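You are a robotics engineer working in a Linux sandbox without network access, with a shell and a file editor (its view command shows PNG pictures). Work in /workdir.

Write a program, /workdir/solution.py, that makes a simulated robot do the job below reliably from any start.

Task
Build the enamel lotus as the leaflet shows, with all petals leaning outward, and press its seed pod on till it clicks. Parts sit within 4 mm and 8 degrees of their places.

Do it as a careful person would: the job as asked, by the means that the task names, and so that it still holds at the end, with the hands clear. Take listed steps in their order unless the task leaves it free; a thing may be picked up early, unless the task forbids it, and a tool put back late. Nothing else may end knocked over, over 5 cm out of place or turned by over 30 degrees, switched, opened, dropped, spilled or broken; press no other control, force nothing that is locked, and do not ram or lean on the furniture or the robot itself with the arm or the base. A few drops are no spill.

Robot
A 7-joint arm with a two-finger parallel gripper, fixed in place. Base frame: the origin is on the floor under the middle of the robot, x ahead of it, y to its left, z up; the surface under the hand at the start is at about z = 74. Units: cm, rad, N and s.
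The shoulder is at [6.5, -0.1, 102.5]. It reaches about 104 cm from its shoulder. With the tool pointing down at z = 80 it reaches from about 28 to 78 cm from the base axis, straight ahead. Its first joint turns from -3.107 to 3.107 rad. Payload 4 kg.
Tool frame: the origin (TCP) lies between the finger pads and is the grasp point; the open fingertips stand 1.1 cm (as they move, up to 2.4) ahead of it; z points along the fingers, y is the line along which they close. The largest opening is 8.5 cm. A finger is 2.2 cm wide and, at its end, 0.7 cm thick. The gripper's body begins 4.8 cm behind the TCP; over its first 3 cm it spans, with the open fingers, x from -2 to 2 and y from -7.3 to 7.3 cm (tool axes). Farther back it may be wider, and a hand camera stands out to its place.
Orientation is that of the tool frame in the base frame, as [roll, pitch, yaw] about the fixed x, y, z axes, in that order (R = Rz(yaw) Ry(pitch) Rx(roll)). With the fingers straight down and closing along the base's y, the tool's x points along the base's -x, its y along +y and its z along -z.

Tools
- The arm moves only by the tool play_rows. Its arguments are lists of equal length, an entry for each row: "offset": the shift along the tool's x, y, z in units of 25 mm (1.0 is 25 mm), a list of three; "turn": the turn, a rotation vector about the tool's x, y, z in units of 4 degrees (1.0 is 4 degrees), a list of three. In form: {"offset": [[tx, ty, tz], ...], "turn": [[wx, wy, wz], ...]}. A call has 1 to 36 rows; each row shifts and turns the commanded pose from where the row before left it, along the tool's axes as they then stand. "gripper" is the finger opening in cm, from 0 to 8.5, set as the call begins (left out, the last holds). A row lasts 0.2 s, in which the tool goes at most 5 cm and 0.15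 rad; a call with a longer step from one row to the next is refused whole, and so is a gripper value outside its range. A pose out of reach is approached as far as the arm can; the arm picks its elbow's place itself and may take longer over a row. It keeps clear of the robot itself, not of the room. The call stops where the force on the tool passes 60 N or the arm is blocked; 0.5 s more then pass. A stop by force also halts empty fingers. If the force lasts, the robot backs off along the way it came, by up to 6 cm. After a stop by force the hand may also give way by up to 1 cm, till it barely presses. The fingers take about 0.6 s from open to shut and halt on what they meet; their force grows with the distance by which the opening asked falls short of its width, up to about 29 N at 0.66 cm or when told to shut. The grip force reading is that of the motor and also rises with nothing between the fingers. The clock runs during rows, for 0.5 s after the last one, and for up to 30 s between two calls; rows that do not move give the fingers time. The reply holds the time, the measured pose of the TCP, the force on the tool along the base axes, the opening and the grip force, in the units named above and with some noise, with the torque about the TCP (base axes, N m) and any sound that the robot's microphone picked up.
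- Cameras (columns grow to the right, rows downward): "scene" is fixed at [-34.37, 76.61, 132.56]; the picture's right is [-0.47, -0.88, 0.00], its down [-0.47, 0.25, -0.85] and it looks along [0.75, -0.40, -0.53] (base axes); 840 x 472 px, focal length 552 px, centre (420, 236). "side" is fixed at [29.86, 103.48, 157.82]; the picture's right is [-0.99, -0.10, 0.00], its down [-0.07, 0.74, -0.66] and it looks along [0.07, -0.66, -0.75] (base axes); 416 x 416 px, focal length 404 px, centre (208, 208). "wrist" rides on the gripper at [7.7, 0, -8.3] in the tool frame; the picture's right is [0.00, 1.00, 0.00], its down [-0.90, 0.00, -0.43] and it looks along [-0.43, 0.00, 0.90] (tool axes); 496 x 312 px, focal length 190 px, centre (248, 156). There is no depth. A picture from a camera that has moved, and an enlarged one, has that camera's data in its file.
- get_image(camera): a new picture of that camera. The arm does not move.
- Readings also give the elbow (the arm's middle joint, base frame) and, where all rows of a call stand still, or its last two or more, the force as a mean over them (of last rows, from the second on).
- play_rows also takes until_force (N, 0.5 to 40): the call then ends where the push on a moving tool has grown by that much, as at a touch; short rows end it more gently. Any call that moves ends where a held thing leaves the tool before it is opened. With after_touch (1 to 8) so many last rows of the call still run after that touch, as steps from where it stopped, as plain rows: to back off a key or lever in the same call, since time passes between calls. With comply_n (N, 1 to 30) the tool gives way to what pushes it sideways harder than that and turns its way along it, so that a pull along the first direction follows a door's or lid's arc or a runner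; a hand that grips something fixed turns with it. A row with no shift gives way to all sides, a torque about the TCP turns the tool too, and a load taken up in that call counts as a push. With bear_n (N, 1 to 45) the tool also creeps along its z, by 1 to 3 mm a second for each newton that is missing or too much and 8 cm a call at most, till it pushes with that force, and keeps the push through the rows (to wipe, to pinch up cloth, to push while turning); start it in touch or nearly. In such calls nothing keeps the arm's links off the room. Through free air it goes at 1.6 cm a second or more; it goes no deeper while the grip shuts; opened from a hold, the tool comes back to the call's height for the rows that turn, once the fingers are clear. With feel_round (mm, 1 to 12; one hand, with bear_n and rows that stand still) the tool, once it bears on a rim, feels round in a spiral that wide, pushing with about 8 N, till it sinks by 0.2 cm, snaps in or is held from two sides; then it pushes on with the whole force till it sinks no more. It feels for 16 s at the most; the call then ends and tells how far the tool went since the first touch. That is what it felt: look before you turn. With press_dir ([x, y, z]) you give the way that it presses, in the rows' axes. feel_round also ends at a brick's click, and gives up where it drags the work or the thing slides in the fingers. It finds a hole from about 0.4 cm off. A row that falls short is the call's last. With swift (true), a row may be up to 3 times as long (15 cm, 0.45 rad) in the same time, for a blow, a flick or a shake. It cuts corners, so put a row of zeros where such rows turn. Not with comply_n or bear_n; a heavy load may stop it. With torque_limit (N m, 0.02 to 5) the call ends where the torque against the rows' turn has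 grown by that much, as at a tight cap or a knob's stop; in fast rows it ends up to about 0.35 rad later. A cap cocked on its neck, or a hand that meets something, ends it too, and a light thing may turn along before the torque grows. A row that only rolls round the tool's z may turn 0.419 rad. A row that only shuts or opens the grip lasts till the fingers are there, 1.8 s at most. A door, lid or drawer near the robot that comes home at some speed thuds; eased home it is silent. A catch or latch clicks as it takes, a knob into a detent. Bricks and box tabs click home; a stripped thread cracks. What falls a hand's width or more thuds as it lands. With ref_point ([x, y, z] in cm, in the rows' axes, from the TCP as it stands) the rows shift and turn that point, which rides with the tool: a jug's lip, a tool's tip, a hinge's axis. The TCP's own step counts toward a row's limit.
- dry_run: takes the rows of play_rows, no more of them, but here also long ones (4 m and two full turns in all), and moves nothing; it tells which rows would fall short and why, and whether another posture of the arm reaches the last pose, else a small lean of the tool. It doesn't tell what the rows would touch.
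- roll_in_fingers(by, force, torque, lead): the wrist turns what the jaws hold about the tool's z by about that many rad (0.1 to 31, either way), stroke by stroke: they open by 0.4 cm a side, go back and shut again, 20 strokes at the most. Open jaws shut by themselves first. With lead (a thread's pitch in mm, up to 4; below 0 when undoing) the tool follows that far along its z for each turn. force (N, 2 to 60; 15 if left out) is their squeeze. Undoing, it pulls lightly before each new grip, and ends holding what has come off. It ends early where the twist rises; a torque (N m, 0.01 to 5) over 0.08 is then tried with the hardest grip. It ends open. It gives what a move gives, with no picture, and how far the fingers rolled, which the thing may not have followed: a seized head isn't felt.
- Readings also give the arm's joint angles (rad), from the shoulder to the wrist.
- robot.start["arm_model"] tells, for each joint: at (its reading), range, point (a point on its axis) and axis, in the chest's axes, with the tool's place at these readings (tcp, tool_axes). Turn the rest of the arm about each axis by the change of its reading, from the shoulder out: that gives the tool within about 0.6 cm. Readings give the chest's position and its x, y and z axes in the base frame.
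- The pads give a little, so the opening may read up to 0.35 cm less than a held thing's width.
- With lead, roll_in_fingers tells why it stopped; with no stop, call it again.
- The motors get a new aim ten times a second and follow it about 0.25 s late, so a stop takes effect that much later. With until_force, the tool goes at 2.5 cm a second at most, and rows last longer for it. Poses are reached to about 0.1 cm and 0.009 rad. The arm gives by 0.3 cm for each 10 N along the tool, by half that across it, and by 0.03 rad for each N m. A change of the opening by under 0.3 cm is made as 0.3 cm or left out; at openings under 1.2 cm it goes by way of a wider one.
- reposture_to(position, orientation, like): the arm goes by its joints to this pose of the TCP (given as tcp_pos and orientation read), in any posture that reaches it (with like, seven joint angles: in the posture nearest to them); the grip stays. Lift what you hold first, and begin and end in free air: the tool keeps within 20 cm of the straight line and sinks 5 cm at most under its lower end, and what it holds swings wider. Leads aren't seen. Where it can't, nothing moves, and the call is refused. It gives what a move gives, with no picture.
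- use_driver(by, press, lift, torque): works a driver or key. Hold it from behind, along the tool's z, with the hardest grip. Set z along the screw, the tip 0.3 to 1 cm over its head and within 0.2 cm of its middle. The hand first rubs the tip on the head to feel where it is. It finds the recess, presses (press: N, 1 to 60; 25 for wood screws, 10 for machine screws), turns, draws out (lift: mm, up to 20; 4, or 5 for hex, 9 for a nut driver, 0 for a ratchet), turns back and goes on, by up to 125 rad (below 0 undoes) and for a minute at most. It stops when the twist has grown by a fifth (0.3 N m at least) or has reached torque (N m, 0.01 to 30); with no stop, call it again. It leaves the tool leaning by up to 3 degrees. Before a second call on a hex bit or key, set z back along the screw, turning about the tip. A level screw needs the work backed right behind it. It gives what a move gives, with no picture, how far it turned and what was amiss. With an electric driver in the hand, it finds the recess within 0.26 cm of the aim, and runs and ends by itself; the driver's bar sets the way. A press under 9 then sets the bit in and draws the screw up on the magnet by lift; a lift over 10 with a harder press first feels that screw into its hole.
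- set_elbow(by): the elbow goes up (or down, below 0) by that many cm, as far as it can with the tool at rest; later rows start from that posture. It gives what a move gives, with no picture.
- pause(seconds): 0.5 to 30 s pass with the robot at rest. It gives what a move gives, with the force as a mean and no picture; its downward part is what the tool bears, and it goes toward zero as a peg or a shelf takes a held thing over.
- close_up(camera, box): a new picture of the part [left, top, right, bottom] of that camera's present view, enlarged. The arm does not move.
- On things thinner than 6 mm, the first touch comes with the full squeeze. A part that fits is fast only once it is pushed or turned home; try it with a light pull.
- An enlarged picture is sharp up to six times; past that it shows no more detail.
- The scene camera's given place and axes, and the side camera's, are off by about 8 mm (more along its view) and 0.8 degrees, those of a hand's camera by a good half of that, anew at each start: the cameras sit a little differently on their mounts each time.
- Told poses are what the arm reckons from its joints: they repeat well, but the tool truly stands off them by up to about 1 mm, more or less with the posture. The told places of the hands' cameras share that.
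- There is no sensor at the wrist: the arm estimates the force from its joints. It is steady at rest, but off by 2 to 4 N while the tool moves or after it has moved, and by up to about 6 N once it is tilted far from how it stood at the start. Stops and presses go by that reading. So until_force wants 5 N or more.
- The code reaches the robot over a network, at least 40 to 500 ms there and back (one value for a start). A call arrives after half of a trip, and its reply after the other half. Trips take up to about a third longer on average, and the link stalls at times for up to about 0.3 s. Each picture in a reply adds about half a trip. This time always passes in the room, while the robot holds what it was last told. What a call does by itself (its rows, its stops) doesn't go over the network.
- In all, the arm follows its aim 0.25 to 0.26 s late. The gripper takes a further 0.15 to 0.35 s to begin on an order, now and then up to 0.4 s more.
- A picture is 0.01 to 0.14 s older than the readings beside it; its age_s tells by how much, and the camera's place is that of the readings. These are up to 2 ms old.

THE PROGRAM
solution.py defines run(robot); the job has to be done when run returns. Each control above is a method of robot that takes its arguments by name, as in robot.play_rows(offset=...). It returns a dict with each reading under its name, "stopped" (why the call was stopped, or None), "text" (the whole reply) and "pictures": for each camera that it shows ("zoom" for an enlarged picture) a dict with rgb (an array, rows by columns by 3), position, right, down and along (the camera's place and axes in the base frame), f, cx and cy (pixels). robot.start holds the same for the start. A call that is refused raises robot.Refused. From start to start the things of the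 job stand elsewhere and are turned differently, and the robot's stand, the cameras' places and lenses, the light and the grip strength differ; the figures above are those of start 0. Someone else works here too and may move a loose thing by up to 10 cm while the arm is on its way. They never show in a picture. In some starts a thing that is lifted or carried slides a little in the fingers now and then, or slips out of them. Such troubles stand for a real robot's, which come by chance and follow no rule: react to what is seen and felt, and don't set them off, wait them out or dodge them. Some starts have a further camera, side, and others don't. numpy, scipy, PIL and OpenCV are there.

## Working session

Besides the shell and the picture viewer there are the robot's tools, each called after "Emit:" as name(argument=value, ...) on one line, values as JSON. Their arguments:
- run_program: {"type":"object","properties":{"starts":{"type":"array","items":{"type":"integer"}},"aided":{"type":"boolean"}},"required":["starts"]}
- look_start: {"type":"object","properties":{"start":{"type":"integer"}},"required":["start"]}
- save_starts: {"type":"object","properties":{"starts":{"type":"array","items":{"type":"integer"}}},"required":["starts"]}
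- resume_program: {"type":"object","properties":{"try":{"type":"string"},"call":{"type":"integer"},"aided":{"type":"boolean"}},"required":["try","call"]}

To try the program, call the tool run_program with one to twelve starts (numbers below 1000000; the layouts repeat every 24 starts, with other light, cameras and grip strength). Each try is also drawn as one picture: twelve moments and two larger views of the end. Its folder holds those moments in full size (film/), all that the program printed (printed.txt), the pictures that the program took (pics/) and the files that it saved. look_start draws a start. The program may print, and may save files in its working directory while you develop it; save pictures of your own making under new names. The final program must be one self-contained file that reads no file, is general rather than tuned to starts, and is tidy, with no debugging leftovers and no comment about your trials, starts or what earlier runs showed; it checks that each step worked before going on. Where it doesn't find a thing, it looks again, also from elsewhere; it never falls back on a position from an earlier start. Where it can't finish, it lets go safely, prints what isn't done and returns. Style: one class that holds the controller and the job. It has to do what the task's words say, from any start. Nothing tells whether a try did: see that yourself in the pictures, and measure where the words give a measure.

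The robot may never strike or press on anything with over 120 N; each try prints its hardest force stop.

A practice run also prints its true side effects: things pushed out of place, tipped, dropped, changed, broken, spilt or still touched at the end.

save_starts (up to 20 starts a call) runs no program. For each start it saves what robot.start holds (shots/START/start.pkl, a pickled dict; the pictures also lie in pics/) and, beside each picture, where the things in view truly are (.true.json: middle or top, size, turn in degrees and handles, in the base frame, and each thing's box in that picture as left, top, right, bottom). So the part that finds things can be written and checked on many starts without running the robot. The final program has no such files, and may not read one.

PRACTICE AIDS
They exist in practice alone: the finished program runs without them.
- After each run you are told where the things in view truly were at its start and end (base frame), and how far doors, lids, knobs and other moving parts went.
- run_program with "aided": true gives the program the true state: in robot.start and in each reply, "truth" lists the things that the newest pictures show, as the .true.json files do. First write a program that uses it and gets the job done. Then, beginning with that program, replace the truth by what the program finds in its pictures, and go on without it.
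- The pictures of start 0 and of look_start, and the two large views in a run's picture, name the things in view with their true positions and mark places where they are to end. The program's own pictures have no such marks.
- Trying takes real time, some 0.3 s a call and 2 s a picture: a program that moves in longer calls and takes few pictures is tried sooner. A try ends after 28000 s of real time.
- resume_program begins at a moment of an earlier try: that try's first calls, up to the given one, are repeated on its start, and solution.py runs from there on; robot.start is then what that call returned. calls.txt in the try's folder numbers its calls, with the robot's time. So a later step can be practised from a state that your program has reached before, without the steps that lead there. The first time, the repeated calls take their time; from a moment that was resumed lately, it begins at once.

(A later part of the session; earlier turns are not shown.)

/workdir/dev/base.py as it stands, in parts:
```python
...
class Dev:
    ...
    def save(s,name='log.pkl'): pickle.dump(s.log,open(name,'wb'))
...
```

```bash
cd /workdir && cmp solution.py bak/038/solution.py && echo same && wc solution.py && ls && ls -d tries/* 2>/dev/null | tail -15; grep -n "open(\|pickle\|np.load\|imwrite\|\.save(\|truth" solution.py | head
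```

```text
same
  2251  14081 115451 solution.py
bak
dev
mm.py
montage.py
pics
runs
shots
solution.py
start0
v
```

```bash
cd /workdir && ls runs | tail -30; ls runs/038* | head -30
```

```text
035_start113
035_start114
035_start115
035_start116
036_start117
036_start118
036_start119
036_start120
036_start121
036_start122
036_start123
036_start124
036_start125
036_start126
036_start127
036_start128
037_start111
037_start121
038_start141
038_start142
038_start143
038_start144
038_start145
038_start146
038_start147
038_start148
038_start149
038_start150
038_start151
038_start152
runs/038_start141:
calls.txt
film
film.png
pics
printed.txt
solution.py

runs/038_start142:
calls.txt
film
film.png
pics
printed.txt
solution.py

runs/038_start143:
calls.txt
film
film.png
pics
printed.txt
solution.py

runs/038_start144:
calls.txt
film
film.png
pics
printed.txt
```

Emit:
run_program(starts=[129,130,131,132,133,134,135,136,137,138,139,140])

```text
start 129: the program ran to its end; ended at 1647 s after 901 calls; force stops 0; side effects: none; picture: runs/039_start129/film.png
truly, at the start (base frame, cm): lotus stand middle [49.2, 34.3, 78.5], turned -158.0 degrees; large petal middle [12.0, 55.9, 74.4], turned -49.0 degrees; large petal middle [21.3, 42.4, 74.4], turned -163.0 degrees; large petal middle [32.9, 71.9, 74.7], turned 35.0 degrees; large petal middle [14.6, 69.2, 74.9], turned 11.0 degrees; large petal middle [33.3, 61.4, 75.2], turned 19.0 degrees; small petal middle [70.4, 28.8, 75.4], turned -58.0 degrees; small petal middle [59.2, 8.7, 75.8], turned 59.0 degrees; small petal middle [63.1, 9.8, 77.1], turned 166.0 degrees; small petal middle [59.0, 25.3, 74.9], turned 75.0 degrees; small petal middle [53.3, 14.6, 75.8], turned 57.0 degrees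; seed pod middle [81.9, 17.4, 76.4], turned -151.0 degrees; large petal board middle [24.9, 60.5, 75.2], turned -57.0 degrees
truly, at the end (base frame, cm): lotus stand middle [49.2, 34.3, 78.5], turned -158.0 degrees; large petal middle [47.5, 27.3, 83.7], turned -104.0 degrees; large petal middle [55.3, 30.5, 83.7], turned -32.0 degrees; large petal middle [42.1, 33.8, 83.7], turned -176.0 degrees; large petal middle [46.5, 40.9, 83.7], turned 112.0 degrees; large petal middle [54.7, 38.9, 83.7], turned 40.0 degrees; small petal middle [45.9, 36.4, 84.4], turned 148.0 degrees; small petal middle [46.2, 31.7, 84.4], turned -140.0 degrees; small petal middle [50.2, 38.1, 84.4], turned 76.0 degrees; small petal middle [53.1, 34.6, 84.4], turned 4.0 degrees; small petal middle [50.7, 30.6, 84.4], turned -68.0 degrees; seed pod middle [49.2, 34.3, 84.1], turned 160.0 degrees; small petal board middle [68.2, 15.9, 75.2], turned -45.0 degrees; lotus leaflet middle [72.1, 51.6, 87.3], turned -50.0 degrees
The lotus is built and its pod has clicked.

start 130: the program ran to its end; ended at 1617 s after 849 calls; force stops 0; side effects: none; picture: runs/039_start130/film.png
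truly, at the start (base frame, cm): lotus stand middle [37.6, 41.4, 78.5], turned 156.0 degrees; large petal middle [0.7, 63.3, 75.5], turned -127.0 degrees; large petal middle [18.9, 80.4, 74.5], turned -62.0 degrees; large petal middle [30.7, 64.7, 74.7], turned -42.0 degrees; large petal middle [7.4, 57.8, 75.5], turned -125.0 degrees; large petal middle [22.8, 67.7, 75.2], turned -67.0 degrees; small petal middle [67.9, 35.4, 75.2], turned -116.0 degrees; small petal middle [44.5, 23.2, 75.4], turned -144.0 degrees; small petal middle [66.6, 14.9, 75.3], turned 72.0 degrees; small petal middle [57.0, 26.7, 76.1], turned 99.0 degrees; small petal middle [61.8, 39.4, 75.3], turned 72.0 degrees; seed pod middle [80.1, 10.0, 75.5], turned -64.0 degrees; small petal board middle [60.8, 25.1, 75.2], turned -40.0 degrees; large petal board middle [14.6, 66.4, 75.2], turned -40.0 degrees
truly, at the end (base frame, cm): lotus stand middle [37.5, 41.4, 78.5], turned 156.0 degrees; large petal middle [40.4, 48.0, 83.7], turned 66.0 degrees; large petal middle [31.4, 37.8, 83.7], turned -150.0 degrees; large petal middle [44.6, 40.7, 83.7], turned -6.0 degrees; large petal middle [39.1, 34.4, 83.7], turned -78.0 degrees; large petal middle [32.2, 46.1, 83.7], turned 138.0 degrees; small petal middle [36.7, 45.2, 84.4], turned 102.0 degrees; small petal middle [40.5, 38.8, 84.4], turned -42.0 degrees; small petal middle [40.9, 43.4, 84.4], turned 30.0 degrees; small petal middle [35.9, 37.8, 84.4], turned -114.0 degrees; small petal middle [33.6, 41.8, 84.4], turned 174.0 degrees; seed pod middle [37.5, 41.4, 84.1], turned -126.0 degrees; small petal board middle [60.8, 25.1, 75.2], turned -40.0 degrees
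Setback: the arm was blocked (arm near the robot's body).
The lotus is built and its pod has clicked.

start 131: the program ran to its end; ended at 1859 s after 973 calls; force stops 0; side effects: none; picture: runs/039_start131/film.png
truly, at the start (base frame, cm): lotus stand middle [41.9, 43.5, 78.5], turned -104.0 degrees; large petal middle [8.4, 68.0, 75.2], turned -58.0 degrees; large petal middle [20.7, 74.9, 75.2], turned -47.0 degrees; large petal middle [21.0, 44.2, 74.3], turned -138.0 degrees; large petal middle [24.6, 59.6, 75.2], turned -123.0 degrees; large petal middle [32.1, 67.5, 75.0], turned -108.0 degrees; small petal middle [63.1, 34.0, 75.3], turned -77.0 degrees; small petal middle [57.8, 6.7, 74.5], turned 145.0 degrees; small petal middle [67.8, 14.1, 75.4], turned 146.0 degrees; small petal middle [73.3, 8.7, 74.7], turned 180.0 degrees; small petal middle [69.0, 29.7, 75.4], turned 179.0 degrees; seed pod middle [73.7, 24.2, 76.4], turned 166.0 degrees
truly, at the end (base frame, cm): lotus stand middle [41.9, 43.6, 78.5], turned -104.0 degrees; large petal middle [38.1, 37.5, 83.7], turned -122.0 degrees; large petal middle [46.5, 38.1, 83.7], turned -50.0 degrees; large petal middle [48.5, 46.2, 83.7], turned 22.0 degrees; large petal middle [35.0, 45.3, 83.7], turned 166.0 degrees; large petal middle [41.5, 50.7, 83.7], turned 94.0 degrees; small petal middle [39.4, 46.6, 84.4], turned 130.0 degrees; small petal middle [42.2, 39.6, 84.4], turned -86.0 degrees; small petal middle [45.7, 42.6, 84.4], turned -14.0 degrees; small petal middle [44.0, 46.9, 84.4], turned 58.0 degrees; small petal middle [38.3, 42.1, 84.4], turned -158.0 degrees; seed pod middle [41.9, 43.6, 84.1], turned -160.0 degrees; lotus leaflet middle [63.4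, 58.4, 87.3], turned -49.0 degrees; small petal board middle [65.2, 19.6, 75.2], turned -45.0 degrees
Setback: the fingers did not close on the small petal.
Setback: the held thing left the tool.
The lotus is built and its pod has clicked.

start 132: the program ran to its end; ended at 2472 s after 1146 calls; force stops 0; side effects: none; picture: runs/039_start132/film.png
truly, at the start (base frame, cm): lotus stand middle [46.8, 32.4, 78.5], turned 21.0 degrees; large petal middle [16.3, 56.7, 75.5], turned 178.0 degrees; large petal middle [24.4, 70.6, 75.0], turned -142.0 degrees; large petal middle [34.4, 66.4, 74.9], turned 54.0 degrees; large petal middle [11.5, 68.7, 74.6], turned 25.0 degrees; large petal middle [30.3, 53.8, 75.2], turned -36.0 degrees; small petal middle [56.4, 16.7, 79.1], turned 43.0 degrees; small petal middle [70.1, 20.5, 75.4], turned -44.0 degrees; small petal middle [67.6, 13.0, 75.5], turned -7.0 degrees; small petal middle [64.6, 29.6, 75.2], turned -80.0 degrees; small petal middle [74.6, 23.9, 75.4], turned 4.0 degrees; seed pod middle [74.9, 10.1, 76.4], turned 120.0 degrees; large petal board middle [21.8, 59.9, 75.2], turned -32.0 degrees
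truly, at the end (base frame, cm): lotus stand middle [46.8, 32.4, 78.5], turned 21.0 degrees; large petal middle [41.2, 27.9, 83.7], turned -141.0 degrees; large petal middle [40.8, 36.2, 83.7], turned 147.0 degrees; large petal middle [48.6, 39.3, 83.7], turned 75.0 degrees; large petal middle [49.4, 25.7, 83.7], turned -69.0 degrees; large petal middle [53.9, 32.8, 83.7], turned 3.0 degrees; small petal middle [45.8, 28.6, 84.4], turned -105.0 degrees; small petal middle [50.1, 30.3, 84.4], turned -33.0 degrees; small petal middle [42.8, 32.2, 84.4], turned -177.0 degrees; small petal middle [49.8, 34.8, 84.4], turned 39.0 degrees; small petal middle [45.4, 36.0, 84.4], turned 111.0 degrees; seed pod middle [46.8, 32.4, 84.1], turned 123.0 degrees; small petal board middle [67.7, 15.4, 75.2], turned -47.0 degrees
Setback: stopped in row 2: the held thing left the tool.
Setback: stopped in row 6: the held thing left the tool.
Setback: stopped in row 1: the held thing left the tool.
The lotus is built and its pod has clicked.

start 133: the program ran to its end; ended at 2802 s after 1398 calls; force stops 0; side effects: none; picture: runs/039_start133/film.png
truly, at the start (base frame, cm): lotus stand middle [39.6, 41.1, 78.5], turned -104.0 degrees; large petal middle [6.6, 61.3, 75.1], turned -46.0 degrees; large petal middle [24.2, 53.8, 75.2], turned -32.0 degrees; large petal middle [20.7, 70.7, 75.3], turned 165.0 degrees; large petal middle [33.4, 57.3, 75.1], turned -68.0 degrees; large petal middle [28.4, 75.4, 74.4], turned -85.0 degrees; small petal middle [65.5, 33.4, 75.3], turned -47.0 degrees; small petal middle [74.1, 23.6, 75.4], turned 2.0 degrees; small petal middle [65.4, 0.5, 74.5], turned -52.0 degrees; small petal middle [48.7, 20.3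, 75.3], turned 94.0 degrees; small petal middle [78.5, 19.5, 75.3], turned -176.0 degrees; seed pod middle [68.7, 13.3, 76.4], turned 147.0 degrees; large petal board middle [21.1, 61.9, 75.2], turned -51.0 degrees
truly, at the end (base frame, cm): lotus stand middle [39.6, 41.1, 78.5], turned -104.0 degrees; large petal middle [32.6, 42.8, 83.7], turned 166.0 degrees; large petal middle [46.2, 43.7, 83.7], turned 22.0 degrees; large petal middle [35.8, 35.0, 83.7], turned -122.0 degrees; large petal middle [39.1, 48.2, 83.7], turned 94.0 degrees; large petal middle [44.2, 35.6, 83.7], turned -50.0 degrees; small petal middle [39.9, 37.2, 84.4], turned -86.0 degrees; small petal middle [43.4, 40.1, 84.4], turned -14.0 degrees; small petal middle [37.0, 44.1, 84.4], turned 130.0 degrees; small petal middle [35.9, 39.6, 84.4], turned -158.0 degrees; small petal middle [41.7, 44.4, 84.4], turned 58.0 degrees; seed pod middle [39.6, 41.1, 84.1], turned 157.0 degrees; small petal board middle [64.6, 20.0, 75.2], turned -45.0 degrees; lotus leaflet middle [56.8, 66.8, 87.3], turned -39.0 degrees
Setback: stopped in row 3: the held thing left the tool.
Setback: the held thing left the tool.
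Setback: the held thing left the tool.
Setback: the arm was blocked (arm near the robot's body).
The lotus is built and its pod has clicked.

start 134: the program ran to its end; ended at 2231 s after 1125 calls; force stops 0; side effects: none; picture: runs/039_start134/film.png
truly, at the start (base frame, cm): lotus stand middle [44.9, 25.5, 78.5], turned -45.0 degrees; large petal middle [40.0, 58.0, 75.0], turned -125.0 degrees; large petal middle [10.0, 60.0, 74.7], turned 177.0 degrees; large petal middle [26.4, 38.4, 74.4], turned -6.0 degrees; large petal middle [15.8, 47.2, 74.3], turned -39.0 degrees; large petal middle [24.2, 66.5, 75.2], turned -46.0 degrees; small petal middle [69.4, 27.8, 75.0], turned -84.0 degrees; small petal middle [69.7, -2.9, 75.2], turned 4.0 degrees; small petal middle [84.1, 13.7, 75.3], turned -163.0 degrees; small petal middle [75.8, 21.7, 75.4], turned -37.0 degrees; small petal middle [57.5, 6.5, 74.5], turned -61.0 degrees; seed pod middle [71.4, -10.9, 75.5], turned -133.0 degrees
truly, at the end (base frame, cm): lotus stand middle [44.9, 25.5, 78.5], turned -45.0 degrees; large petal middle [46.0, 32.5, 83.7], turned 81.0 degrees; large petal middle [51.9, 26.6, 83.7], turned 9.0 degrees; large petal middle [48.1, 19.1, 83.7], turned -63.0 degrees; large petal middle [38.5, 28.7, 83.7], turned 153.0 degrees; large petal middle [39.9, 20.4, 83.7], turned -135.0 degrees; small petal middle [47.7, 28.2, 84.4], turned 45.0 degrees; small petal middle [44.3, 21.6, 84.4], turned -99.0 degrees; small petal middle [43.1, 29.0, 84.4], turned 117.0 degrees; small petal middle [41.0, 24.9, 84.4], turned -171.0 degrees; small petal middle [48.4, 23.6, 84.4], turned -27.0 degrees; seed pod middle [44.9, 25.5, 84.1], turned -171.0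 degrees; small petal board middle [71.8, 12.4, 75.2], turned -45.0 degrees
Setback: the fingers did not close on the large petal.
Setback: the fingers did not close on the large petal.
Setback: the fingers did not close on the large petal.
Setback: the fingers did not close on the large petal.
Setback: no large petal can be got at.
The lotus is built and its pod has clicked.

start 135: the program ran to its end; ended at 1573 s after 772 calls; force stops 0; side effects: none; picture: runs/039_start135/film.png
truly, at the start (base frame, cm): lotus stand middle [29.8, 38.3, 78.5], turned 151.0 degrees; large petal middle [5.3, 58.9, 74.7], turned -76.0 degrees; large petal middle [16.9, 59.7, 76.1], turned -135.0 degrees; large petal middle [16.4, 51.2, 76.2], turned 56.0 degrees; large petal middle [34.8, 63.5, 75.0], turned 117.0 degrees; large petal middle [19.1, 79.4, 75.0], turned -112.0 degrees; small petal middle [60.9, 6.5, 75.8], turned 48.0 degrees; small petal middle [79.1, 19.1, 75.3], turned 141.0 degrees; small petal middle [61.7, 34.2, 75.3], turned -143.0 degrees; small petal middle [68.4, 30.9, 75.4], turned 56.0 degrees; small petal middle [50.0, 15.1, 74.8], turned -5.0 degrees; seed pod middle [66.5, 24.5, 76.4], turned 114.0 degrees; small petal board middle [63.0, 20.5, 75.2], turned -46.0 degrees
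truly, at the end (base frame, cm): lotus stand middle [29.8, 38.3, 78.5], turned 151.0 degrees; large petal middle [36.9, 37.0, 83.7], turned -11.0 degrees; large petal middle [23.4, 35.3, 83.7], turned -155.0 degrees; large petal middle [30.8, 31.2, 83.7], turned -83.0 degrees; large petal middle [25.0, 43.5, 83.7], turned 133.0 degrees; large petal middle [33.2, 44.6, 83.7], turned 61.0 degrees; small petal middle [27.9, 34.9, 84.4], turned -119.0 degrees; small petal middle [29.3, 42.2, 84.4], turned 97.0 degrees; small petal middle [32.5, 35.5, 84.4], turned -47.0 degrees; small petal middle [26.0, 39.1, 84.4], turned 169.0 degrees; small petal middle [33.4, 40.0, 84.4], turned 25.0 degrees; seed pod middle [29.8, 38.3, 84.1], turned -14.0 degrees; small petal board middle [63.0, 20.5, 75.2], turned -46.0 degrees
Setback: stopped in row 6: the held thing left the tool.
Setback: stopped in row 4: the held thing left the tool.
Setback: the held thing left the tool.
The lotus is built and its pod has clicked.

start 136: the program ran to its end; ended at 1801 s after 952 calls; force stops 0; side effects: none; picture: runs/039_start136/film.png
truly, at the start (base frame, cm): lotus stand middle [37.2, 35.6, 78.5], turned -50.0 degrees; large petal middle [13.7, 58.2, 76.6], turned -82.0 degrees; large petal middle [23.4, 55.1, 75.2], turned 165.0 degrees; large petal middle [33.2, 61.5, 75.2], turned -55.0 degrees; large petal middle [27.5, 74.6, 74.7], turned -27.0 degrees; large petal middle [17.3, 47.8, 74.7], turned -72.0 degrees; small petal middle [71.5, 30.5, 74.6], turned 172.0 degrees; small petal middle [48.9, 19.3, 75.8], turned -35.0 degrees; small petal middle [68.2, 14.8, 75.4], turned -170.0 degrees; small petal middle [61.7, 3.5, 75.1], turned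 18.0 degrees; small petal middle [63.7, 25.0, 76.1], turned 41.0 degrees; seed pod middle [75.9, 20.4, 76.4], turned -67.0 degrees; small petal board middle [64.4, 18.7, 75.2], turned -41.0 degrees
truly, at the end (base frame, cm): lotus stand middle [37.2, 35.6, 78.5], turned -50.0 degrees; large petal middle [39.0, 42.5, 83.7], turned 76.0 degrees; large petal middle [39.8, 29.0, 83.7], turned -68.0 degrees; large petal middle [44.3, 36.1, 83.7], turned 4.0 degrees; large petal middle [31.7, 31.1, 83.7], turned -140.0 degrees; large petal middle [31.1, 39.5, 83.7], turned 148.0 degrees; small petal middle [33.2, 35.4, 84.4], turned -176.0 degrees; small petal middle [36.2, 31.8, 84.4], turned -104.0 degrees; small petal middle [40.2, 38.2, 84.4], turned 40.0 degrees; small petal middle [35.7, 39.3, 84.4], turned 112.0 degrees; small petal middle [40.5, 33.6, 84.4], turned -32.0 degrees; seed pod middle [37.2, 35.6, 84.1], turned -3.0 degrees; small petal board middle [64.4, 18.7, 75.2], turned -41.0 degrees
Setback: the held thing left the tool.
Setback: stopped in row 2: the held thing left the tool.
The lotus is built and its pod has clicked.

start 137: the program ran to its end; ended at 1649 s after 867 calls; force stops 0; side effects: none; picture: runs/039_start137/film.png
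truly, at the start (base frame, cm): lotus stand middle [53.7, 8.2, 78.5], turned 45.0 degrees; large petal middle [49.1, 55.2, 75.2], turned -107.0 degrees; large petal middle [44.1, 31.9, 74.4], turned 26.0 degrees; large petal middle [60.6, 33.9, 75.0], turned -91.0 degrees; large petal middle [61.2, 54.8, 75.2], turned -161.0 degrees; large petal middle [58.9, 48.2, 75.6], turned 123.0 degrees; small petal middle [64.8, -6.1, 75.3], turned 161.0 degrees; small petal middle [63.5, -17.3, 75.4], turned -53.0 degrees; small petal middle [54.5, -33.1, 74.5], turned -168.0 degrees; small petal middle [64.9, -27.9, 75.3], turned 31.0 degrees; small petal middle [51.3, -30.4, 74.6], turned 143.0 degrees; seed pod middle [40.2, -26.7, 75.8], turned 132.0 degrees; large petal board middle [54.5, 46.0, 75.2], turned -90.0 degrees
truly, at the end (base frame, cm): lotus stand middle [53.8, 8.2, 78.5], turned 45.0 degrees; large petal middle [50.6, 1.8, 83.7], turned -117.0 degrees; large petal middle [52.6, 15.3, 83.7], turned 99.0 degrees; large petal middle [58.9, 3.2, 83.7], turned -45.0 degrees; large petal middle [60.1, 11.5, 83.7], turned 27.0 degrees; large petal middle [46.7, 9.3, 83.7], turned 171.0 degrees; small petal middle [57.6, 7.6, 84.4], turned -9.0 degrees; small petal middle [50.3, 6.4, 84.4], turned -153.0 degrees; small petal middle [51.0, 11.0, 84.4], turned 135.0 degrees; small petal middle [55.5, 11.7, 84.4], turned 63.0 degrees; small petal middle [54.4, 4.3, 84.4], turned -81.0 degrees; seed pod middle [53.8, 8.2, 84.1], turned -152.0 degrees; small petal board middle [54.5, -17.0, 75.2], turned -90.0 degrees; lotus leaflet middle [86.2, 14.2, 87.3], turned -87.0 degrees
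The lotus is built and its pod has clicked.

start 138: the program ran to its end; ended at 2211 s after 1086 calls; force stops 0; side effects: none; picture: runs/039_start138/film.png
truly, at the start (base frame, cm): lotus stand middle [32.4, 27.1, 78.5], turned 0.0 degrees; large petal middle [33.0, 60.8, 74.4], turned 132.0 degrees; large petal middle [5.5, 60.1, 76.0], turned 73.0 degrees; large petal middle [13.4, 47.3, 76.4], turned 62.0 degrees; large petal middle [11.9, 64.5, 76.6], turned 44.0 degrees; large petal middle [20.6, 60.8, 75.3], turned -119.0 degrees; small petal middle [49.9, 16.8, 79.1], turned 45.0 degrees; small petal middle [62.9, -1.5, 74.6], turned 69.0 degrees; small petal middle [67.2, 21.1, 75.4], turned 14.0 degrees; small petal middle [44.5, 18.3, 74.6], turned 18.0 degrees; small petal middle [53.9, 6.2, 76.0], turned 53.0 degrees; seed pod middle [67.8, 14.4, 76.4], turned 38.0 degrees; large petal board middle [14.6, 59.9, 75.2], turned -43.0 degrees
truly, at the end (base frame, cm): lotus stand middle [32.4, 27.1, 78.5], turned 0.0 degrees; large petal middle [36.5, 32.9, 83.7], turned 54.0 degrees; large petal middle [39.2, 24.9, 83.7], turned -18.0 degrees; large petal middle [28.1, 32.8, 83.7], turned 126.0 degrees; large petal middle [25.6, 24.9, 83.7], turned -162.0 degrees; large petal middle [32.4, 20.0, 83.7], turned -90.0 degrees; small petal middle [32.3, 31.0, 84.4], turned 90.0 degrees; small petal middle [34.7, 23.9, 84.4], turned -54.0 degrees; small petal middle [36.1, 28.3, 84.4], turned 18.0 degrees; small petal middle [28.6, 28.3, 84.4], turned 162.0 degrees; small petal middle [30.1, 23.9, 84.4], turned -126.0 degrees; seed pod middle [32.4, 27.1, 84.1], turned -110.0 degrees; small petal board middle [61.2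, 15.9, 75.2], turned -45.0 degrees
Setback: the fingers did not close on the large petal.
Setback: the fingers did not close on the large petal.
Setback: the fingers did not close on the large petal.
Setback: the held thing left the tool.
Setback: the held thing left the tool.
Setback: the held thing left the tool.
The lotus is built and its pod has clicked.

start 139: the program ran to its end; ended at 2430 s after 1054 calls; force stops 0; side effects: none; picture: runs/039_start139/film.png
truly, at the start (base frame, cm): lotus stand middle [48.2, 19.2, 78.5], turned -45.0 degrees; large petal middle [19.7, 59.3, 75.0], turned 20.0 degrees; large petal middle [43.6, 49.6, 75.2], turned 55.0 degrees; large petal middle [36.4, 40.6, 74.7], turned -67.0 degrees; large petal middle [33.4, 64.4, 75.2], turned -29.0 degrees; large petal middle [36.1, 57.8, 75.2], turned 141.0 degrees; small petal middle [76.1, 15.6, 76.0], turned -67.0 degrees; small petal middle [74.3, 22.8, 75.4], turned -44.0 degrees; small petal middle [60.5, 7.3, 76.3], turned 57.0 degrees; small petal middle [76.1, 2.3, 76.1], turned 53.0 degrees; small petal middle [69.9, -5.0, 74.5], turned -56.0 degrees; seed pod middle [88.4, 7.9, 76.3], turned -15.0 degrees; large petal board middle [30.8, 53.4, 75.2], turned -45.0 degrees
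truly, at the end (base frame, cm): lotus stand middle [48.2, 19.3, 78.5], turned -45.0 degrees; large petal middle [51.5, 12.9, 83.7], turned -63.0 degrees; large petal middle [49.3, 26.3, 83.7], turned 81.0 degrees; large petal middle [55.3, 20.4, 83.7], turned 9.0 degrees; large petal middle [41.9, 22.5, 83.7], turned 153.0 degrees; large petal middle [43.2, 14.2, 83.7], turned -135.0 degrees; small petal middle [51.7, 17.5, 84.4], turned -27.0 degrees; small petal middle [47.6, 15.4, 84.4], turned -99.0 degrees; small petal middle [44.3, 18.7, 84.4], turned -171.0 degrees; small petal middle [46.5, 22.8, 84.4], turned 117.0 degrees; small petal middle [51.0, 22.1, 84.4], turned 45.0 degrees; seed pod middle [48.2, 19.3, 84.1], turned -37.0 degrees; small petal board middle [74.7, 10.5, 75.2], turned -37.0 degrees
Setback: the fingers did not close on the large petal.
The lotus is built and its pod has clicked.

start 140: the program ran to its end; ended at 2019 s after 982 calls; force stops 0; side effects: none; picture: runs/039_start140/film.png
truly, at the start (base frame, cm): lotus stand middle [47.1, 29.8, 78.5], turned -82.0 degrees; large petal middle [10.7, 57.7, 75.6], turned -158.0 degrees; large petal middle [30.8, 53.9, 75.0], turned 123.0 degrees; large petal middle [20.7, 44.1, 74.5], turned -14.0 degrees; large petal middle [16.1, 71.8, 74.7], turned 168.0 degrees; large petal middle [36.6, 65.2, 74.9], turned -51.0 degrees; small petal middle [54.8, 18.3, 75.3], turned 15.0 degrees; small petal middle [73.6, 9.8, 75.3], turned 122.0 degrees; small petal middle [68.9, -2.8, 74.6], turned 12.0 degrees; small petal middle [78.6, 15.8, 75.3], turned 145.0 degrees; small petal middle [57.9, 7.6, 75.8], turned 38.0 degrees; seed pod middle [68.5, 11.3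, 76.4], turned 163.0 degrees; small petal board middle [66.2, 15.6, 75.2], turned -37.0 degrees
truly, at the end (base frame, cm): lotus stand middle [47.1, 29.8, 78.5], turned -82.0 degrees; large petal middle [52.2, 34.8, 83.7], turned 44.0 degrees; large petal middle [43.9, 36.2, 83.7], turned 116.0 degrees; large petal middle [53.4, 26.5, 83.7], turned -28.0 degrees; large petal middle [40.0, 28.8, 83.7], turned -172.0 degrees; large petal middle [45.9, 22.8, 83.7], turned -100.0 degrees; small petal middle [48.8, 26.3, 84.4], turned -64.0 degrees; small petal middle [43.6, 31.7, 84.4], turned 152.0 degrees; small petal middle [51.0, 30.4, 84.4], turned 8.0 degrees; small petal middle [47.8, 33.7, 84.4], turned 80.0 degrees; small petal middle [44.3, 27.1, 84.4], turned -136.0 degrees; seed pod middle [47.1, 29.8, 84.1], turned -136.0 degrees; small petal board middle [66.3, 15.6, 75.2], turned -37.0 degrees
The lotus is built and its pod has clicked.
```

```bash
cd /workdir && ls runs/039_start130/film; python3 -c "
from PIL import Image
print(Image.open('runs/039_start130/film.png').size)"; for s in 130 133; do echo == $s; grep -n -i "block\|near the robot" runs/039_start$s/calls.txt | cut -c1-400; done; echo; for s in $(seq 129 140); do echo -n "$s slips: "; grep -c "left the tool" runs/039_start$s/printed.txt | tr '\n' ' '; echo -n " missed: "; grep -c "did not close" runs/039_start$s/printed.txt | tr '\n' ' '; echo -n " thud: "; grep -ci "thud" runs/039_start$s/calls.txt| tr '\n' ' '; echo -n " click: "; grep -ci "click" runs/039_start$s/calls.txt; done; for s in $(seq 141 152); do echo -n "$s slips: "; grep -c "left the tool" runs/038_start$s/printed.txt | tr '\n' ' '; echo -n " missed: "; grep -c "did not close" runs/038_start$s/printed.txt | tr '\n' ' '; echo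; done; tail -3 runs/039_start130/calls.txt | cut -c1-300
```

```text
00_0s.png
01_48s.png
02_102s.png
03_168s.png
04_269s.png
05_370s.png
06_573s.png
07_788s.png
08_977s.png
09_1147s.png
10_1409s.png
11_1617s.png
(1280, 1000)
== 130
== 133

129 slips: 0  missed: 0  thud: 0  click: 0
130 slips: 0  missed: 0  thud: 0  click: 0
131 slips: 1  missed: 1  thud: 0  click: 0
132 slips: 3  missed: 0  thud: 0  click: 0
133 slips: 3  missed: 0  thud: 0  click: 0
134 slips: 0  missed: 4  thud: 0  click: 0
135 slips: 3  missed: 0  thud: 0  click: 0
136 slips: 2  missed: 0  thud: 0  click: 0
137 slips: 0  missed: 0  thud: 0  click: 0
138 slips: 3  missed: 3  thud: 0  click: 0
139 slips: 0  missed: 1  thud: 0  click: 0
140 slips: 0  missed: 0  thud: 0  click: 0
141 slips: 0  missed: 1 
142 slips: 0  missed: 0 
143 slips: 0  missed: 0 
144 slips: 0  missed: 0 
145 slips: 0  missed: 0 
146 slips: 4  missed: 1 
147 slips: 0  missed: 0 
148 slips: 0  missed: 0 
149 slips: 4  missed: 0 
150 slips: 1  missed: 0 
151 slips: 0  missed: 0 
152 slips: 1  missed: 0 
838 1605.4 s pause
839 1605.6 s close_up
840 1616.5 s play_rows
```

View /workdir/runs/039_start133/film.png

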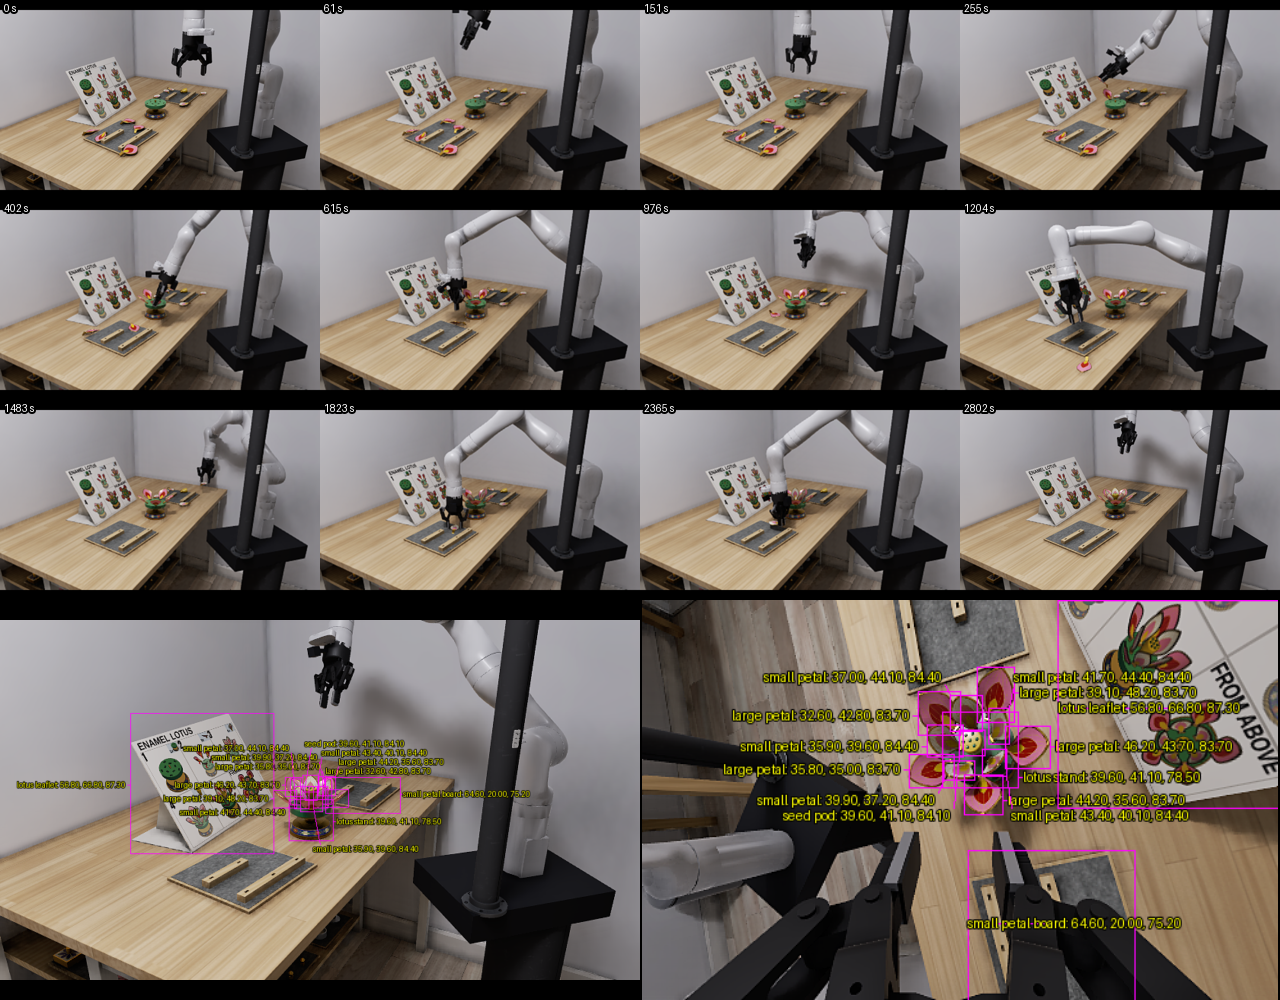

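```bash
cd /workdir && cat runs/038_start1*/printed.txt runs/039_start1*/printed.txt | sed 's/stopped in row [0-9]*: //' | sort | uniq -c | sort -rn; echo; for d in runs/038_start1* runs/039_start1*; do n=$(grep -c "Setback" $d/printed.txt); [ $n -gt 0 ] && echo "$d $n"; done; echo; cat runs/038_start149/printed.txt; grep -n "the arm was blocked\|blocked" solution.py | head -20
python3 - <<'E'
from PIL import Image, ImageDraw
import glob,os
ds=sorted(glob.glob('runs/039_start*'))+sorted(glob.glob('runs/038_start*'))
W=260
M=Image.new('RGB',(6*W,4*W))
for i,d in enumerate(ds):
    ps=sorted(glob.glob(d+'/pics/*.png'),key=lambda p:int(os.path.basename(p).split('_')[0]))
    im=Image.open(ps[-1]).convert('RGB')
    s=W/max(im.size); im=im.resize((int(im.width*s),int(im.height*s)),Image.LANCZOS)
    ImageDraw.Draw(im).text((4,4),d.split('start')[1]+' '+os.path.basename(ps[-1]),fill=(255,255,0))
    M.paste(im,((i%6)*W,(i//6)*W))
M.save('v/ends.png')
E
```

```text
     25 Setback: the held thing left the tool.
     24 The lotus is built and its pod has clicked.
      8 Setback: the fingers did not close on the large petal.
      3 Setback: the fingers did not close on the small petal.
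      3 Setback: no way to a pose: it found no way there; nothing moved.
      2 Setback: the arm was blocked (arm near the robot's body).
      1 Setback: the part seems to have turned in the fingers.
      1 Setback: the part has left the fingers.
      1 Setback: no large petal can be got at.

runs/038_start141 1
runs/038_start144 3
runs/038_start146 6
runs/038_start149 5
runs/038_start150 1
runs/038_start152 1
runs/039_start130 1
runs/039_start131 2
runs/039_start132 3
runs/039_start133 4
runs/039_start134 5
runs/039_start135 3
runs/039_start136 2
runs/039_start138 6
runs/039_start139 1

Setback: the held thing left the tool.
Setback: the held thing left the tool.
Setback: the held thing left the tool.
Setback: the part has left the fingers.
Setback: the held thing left the tool.
The lotus is built and its pod has clicked.
1705:            blocked = sum(np.mean(self.floor(step) > step[:, 2] + 0.1) for step in steps)
1710:            return room - 30 * blocked - 0.5 * cramped - 3 * tried - strain - 1.5 * abs(turn) + homeward @ way
```

View /workdir/v/ends.png

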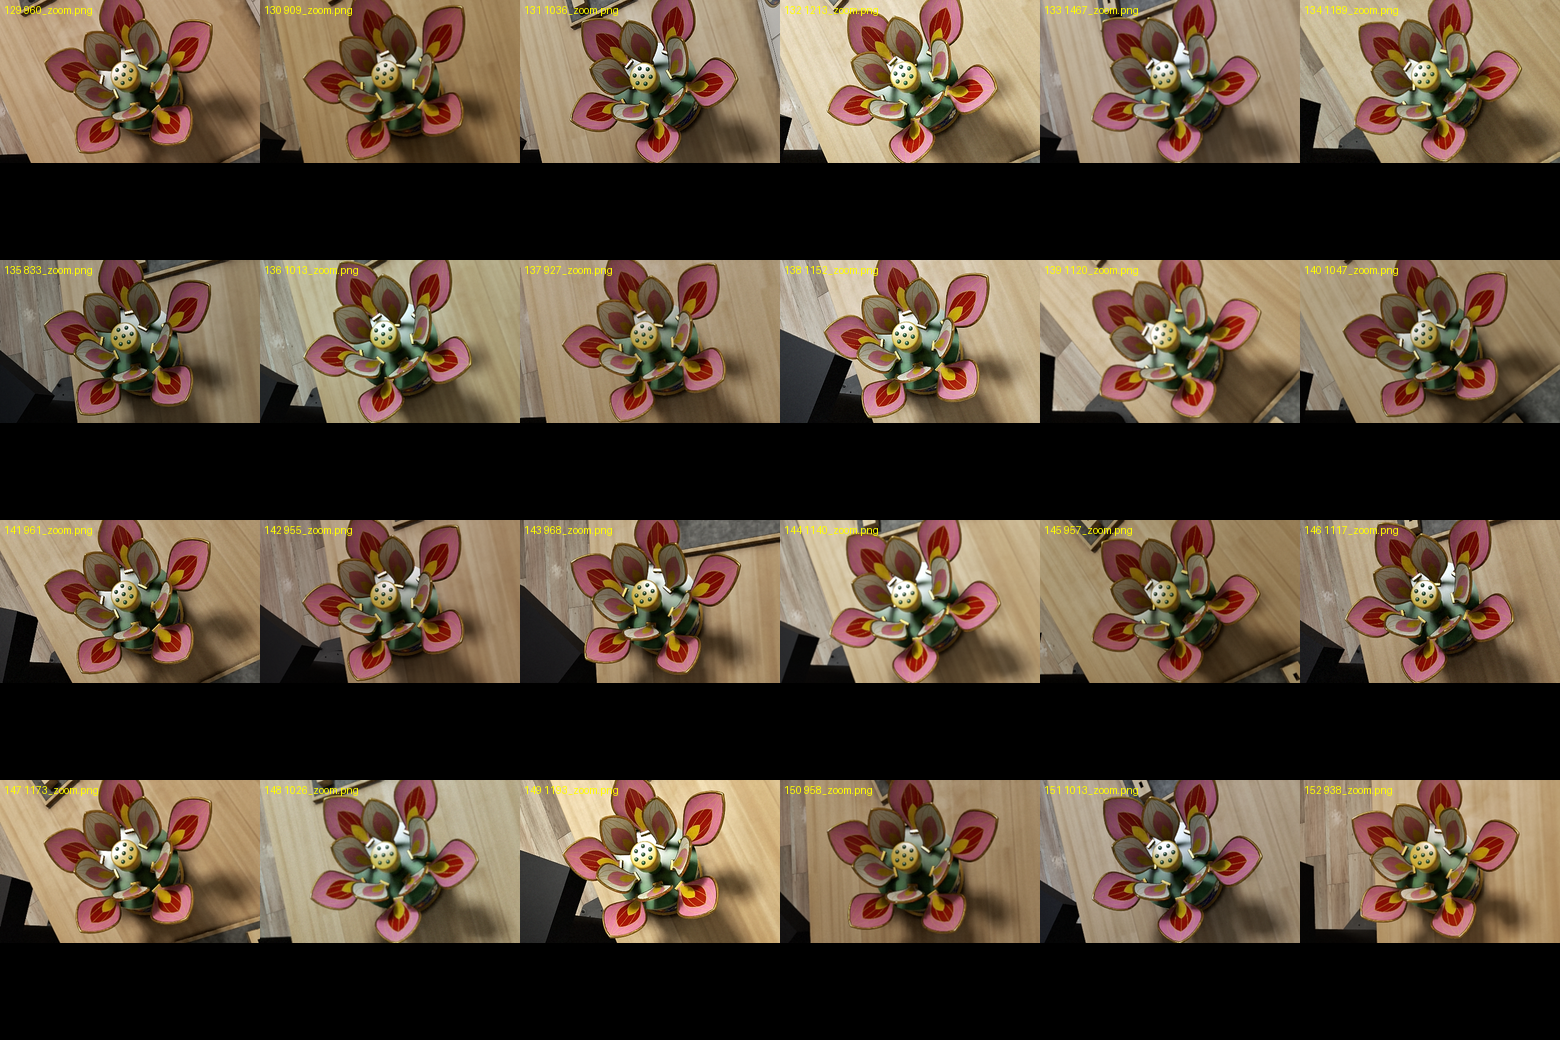

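```bash
cd /workdir; grep -rl "near the robot" runs/*/printed.txt; grep -r -B3 -A4 "near the robot" runs/0[0-3][0-7]*/printed.txt | cut -c1-260 | head -70; grep -n "stopped" solution.py | head -30
```

```text
runs/039_start130/printed.txt
runs/039_start133/printed.txt
1185:        return RuntimeError(str(self.reading["stopped"] or "the hand fell short of a pose").split(";")[0])
1198:        arrived = (not self.reading["stopped"] and np.linalg.norm(self.tool[:3, 3] - target[:3, 3]) < 0.7
1337:        if self.reading["stopped"] or np.linalg.norm(self.tool[:3, 3] - target[:3, 3]) > 1.0:
```

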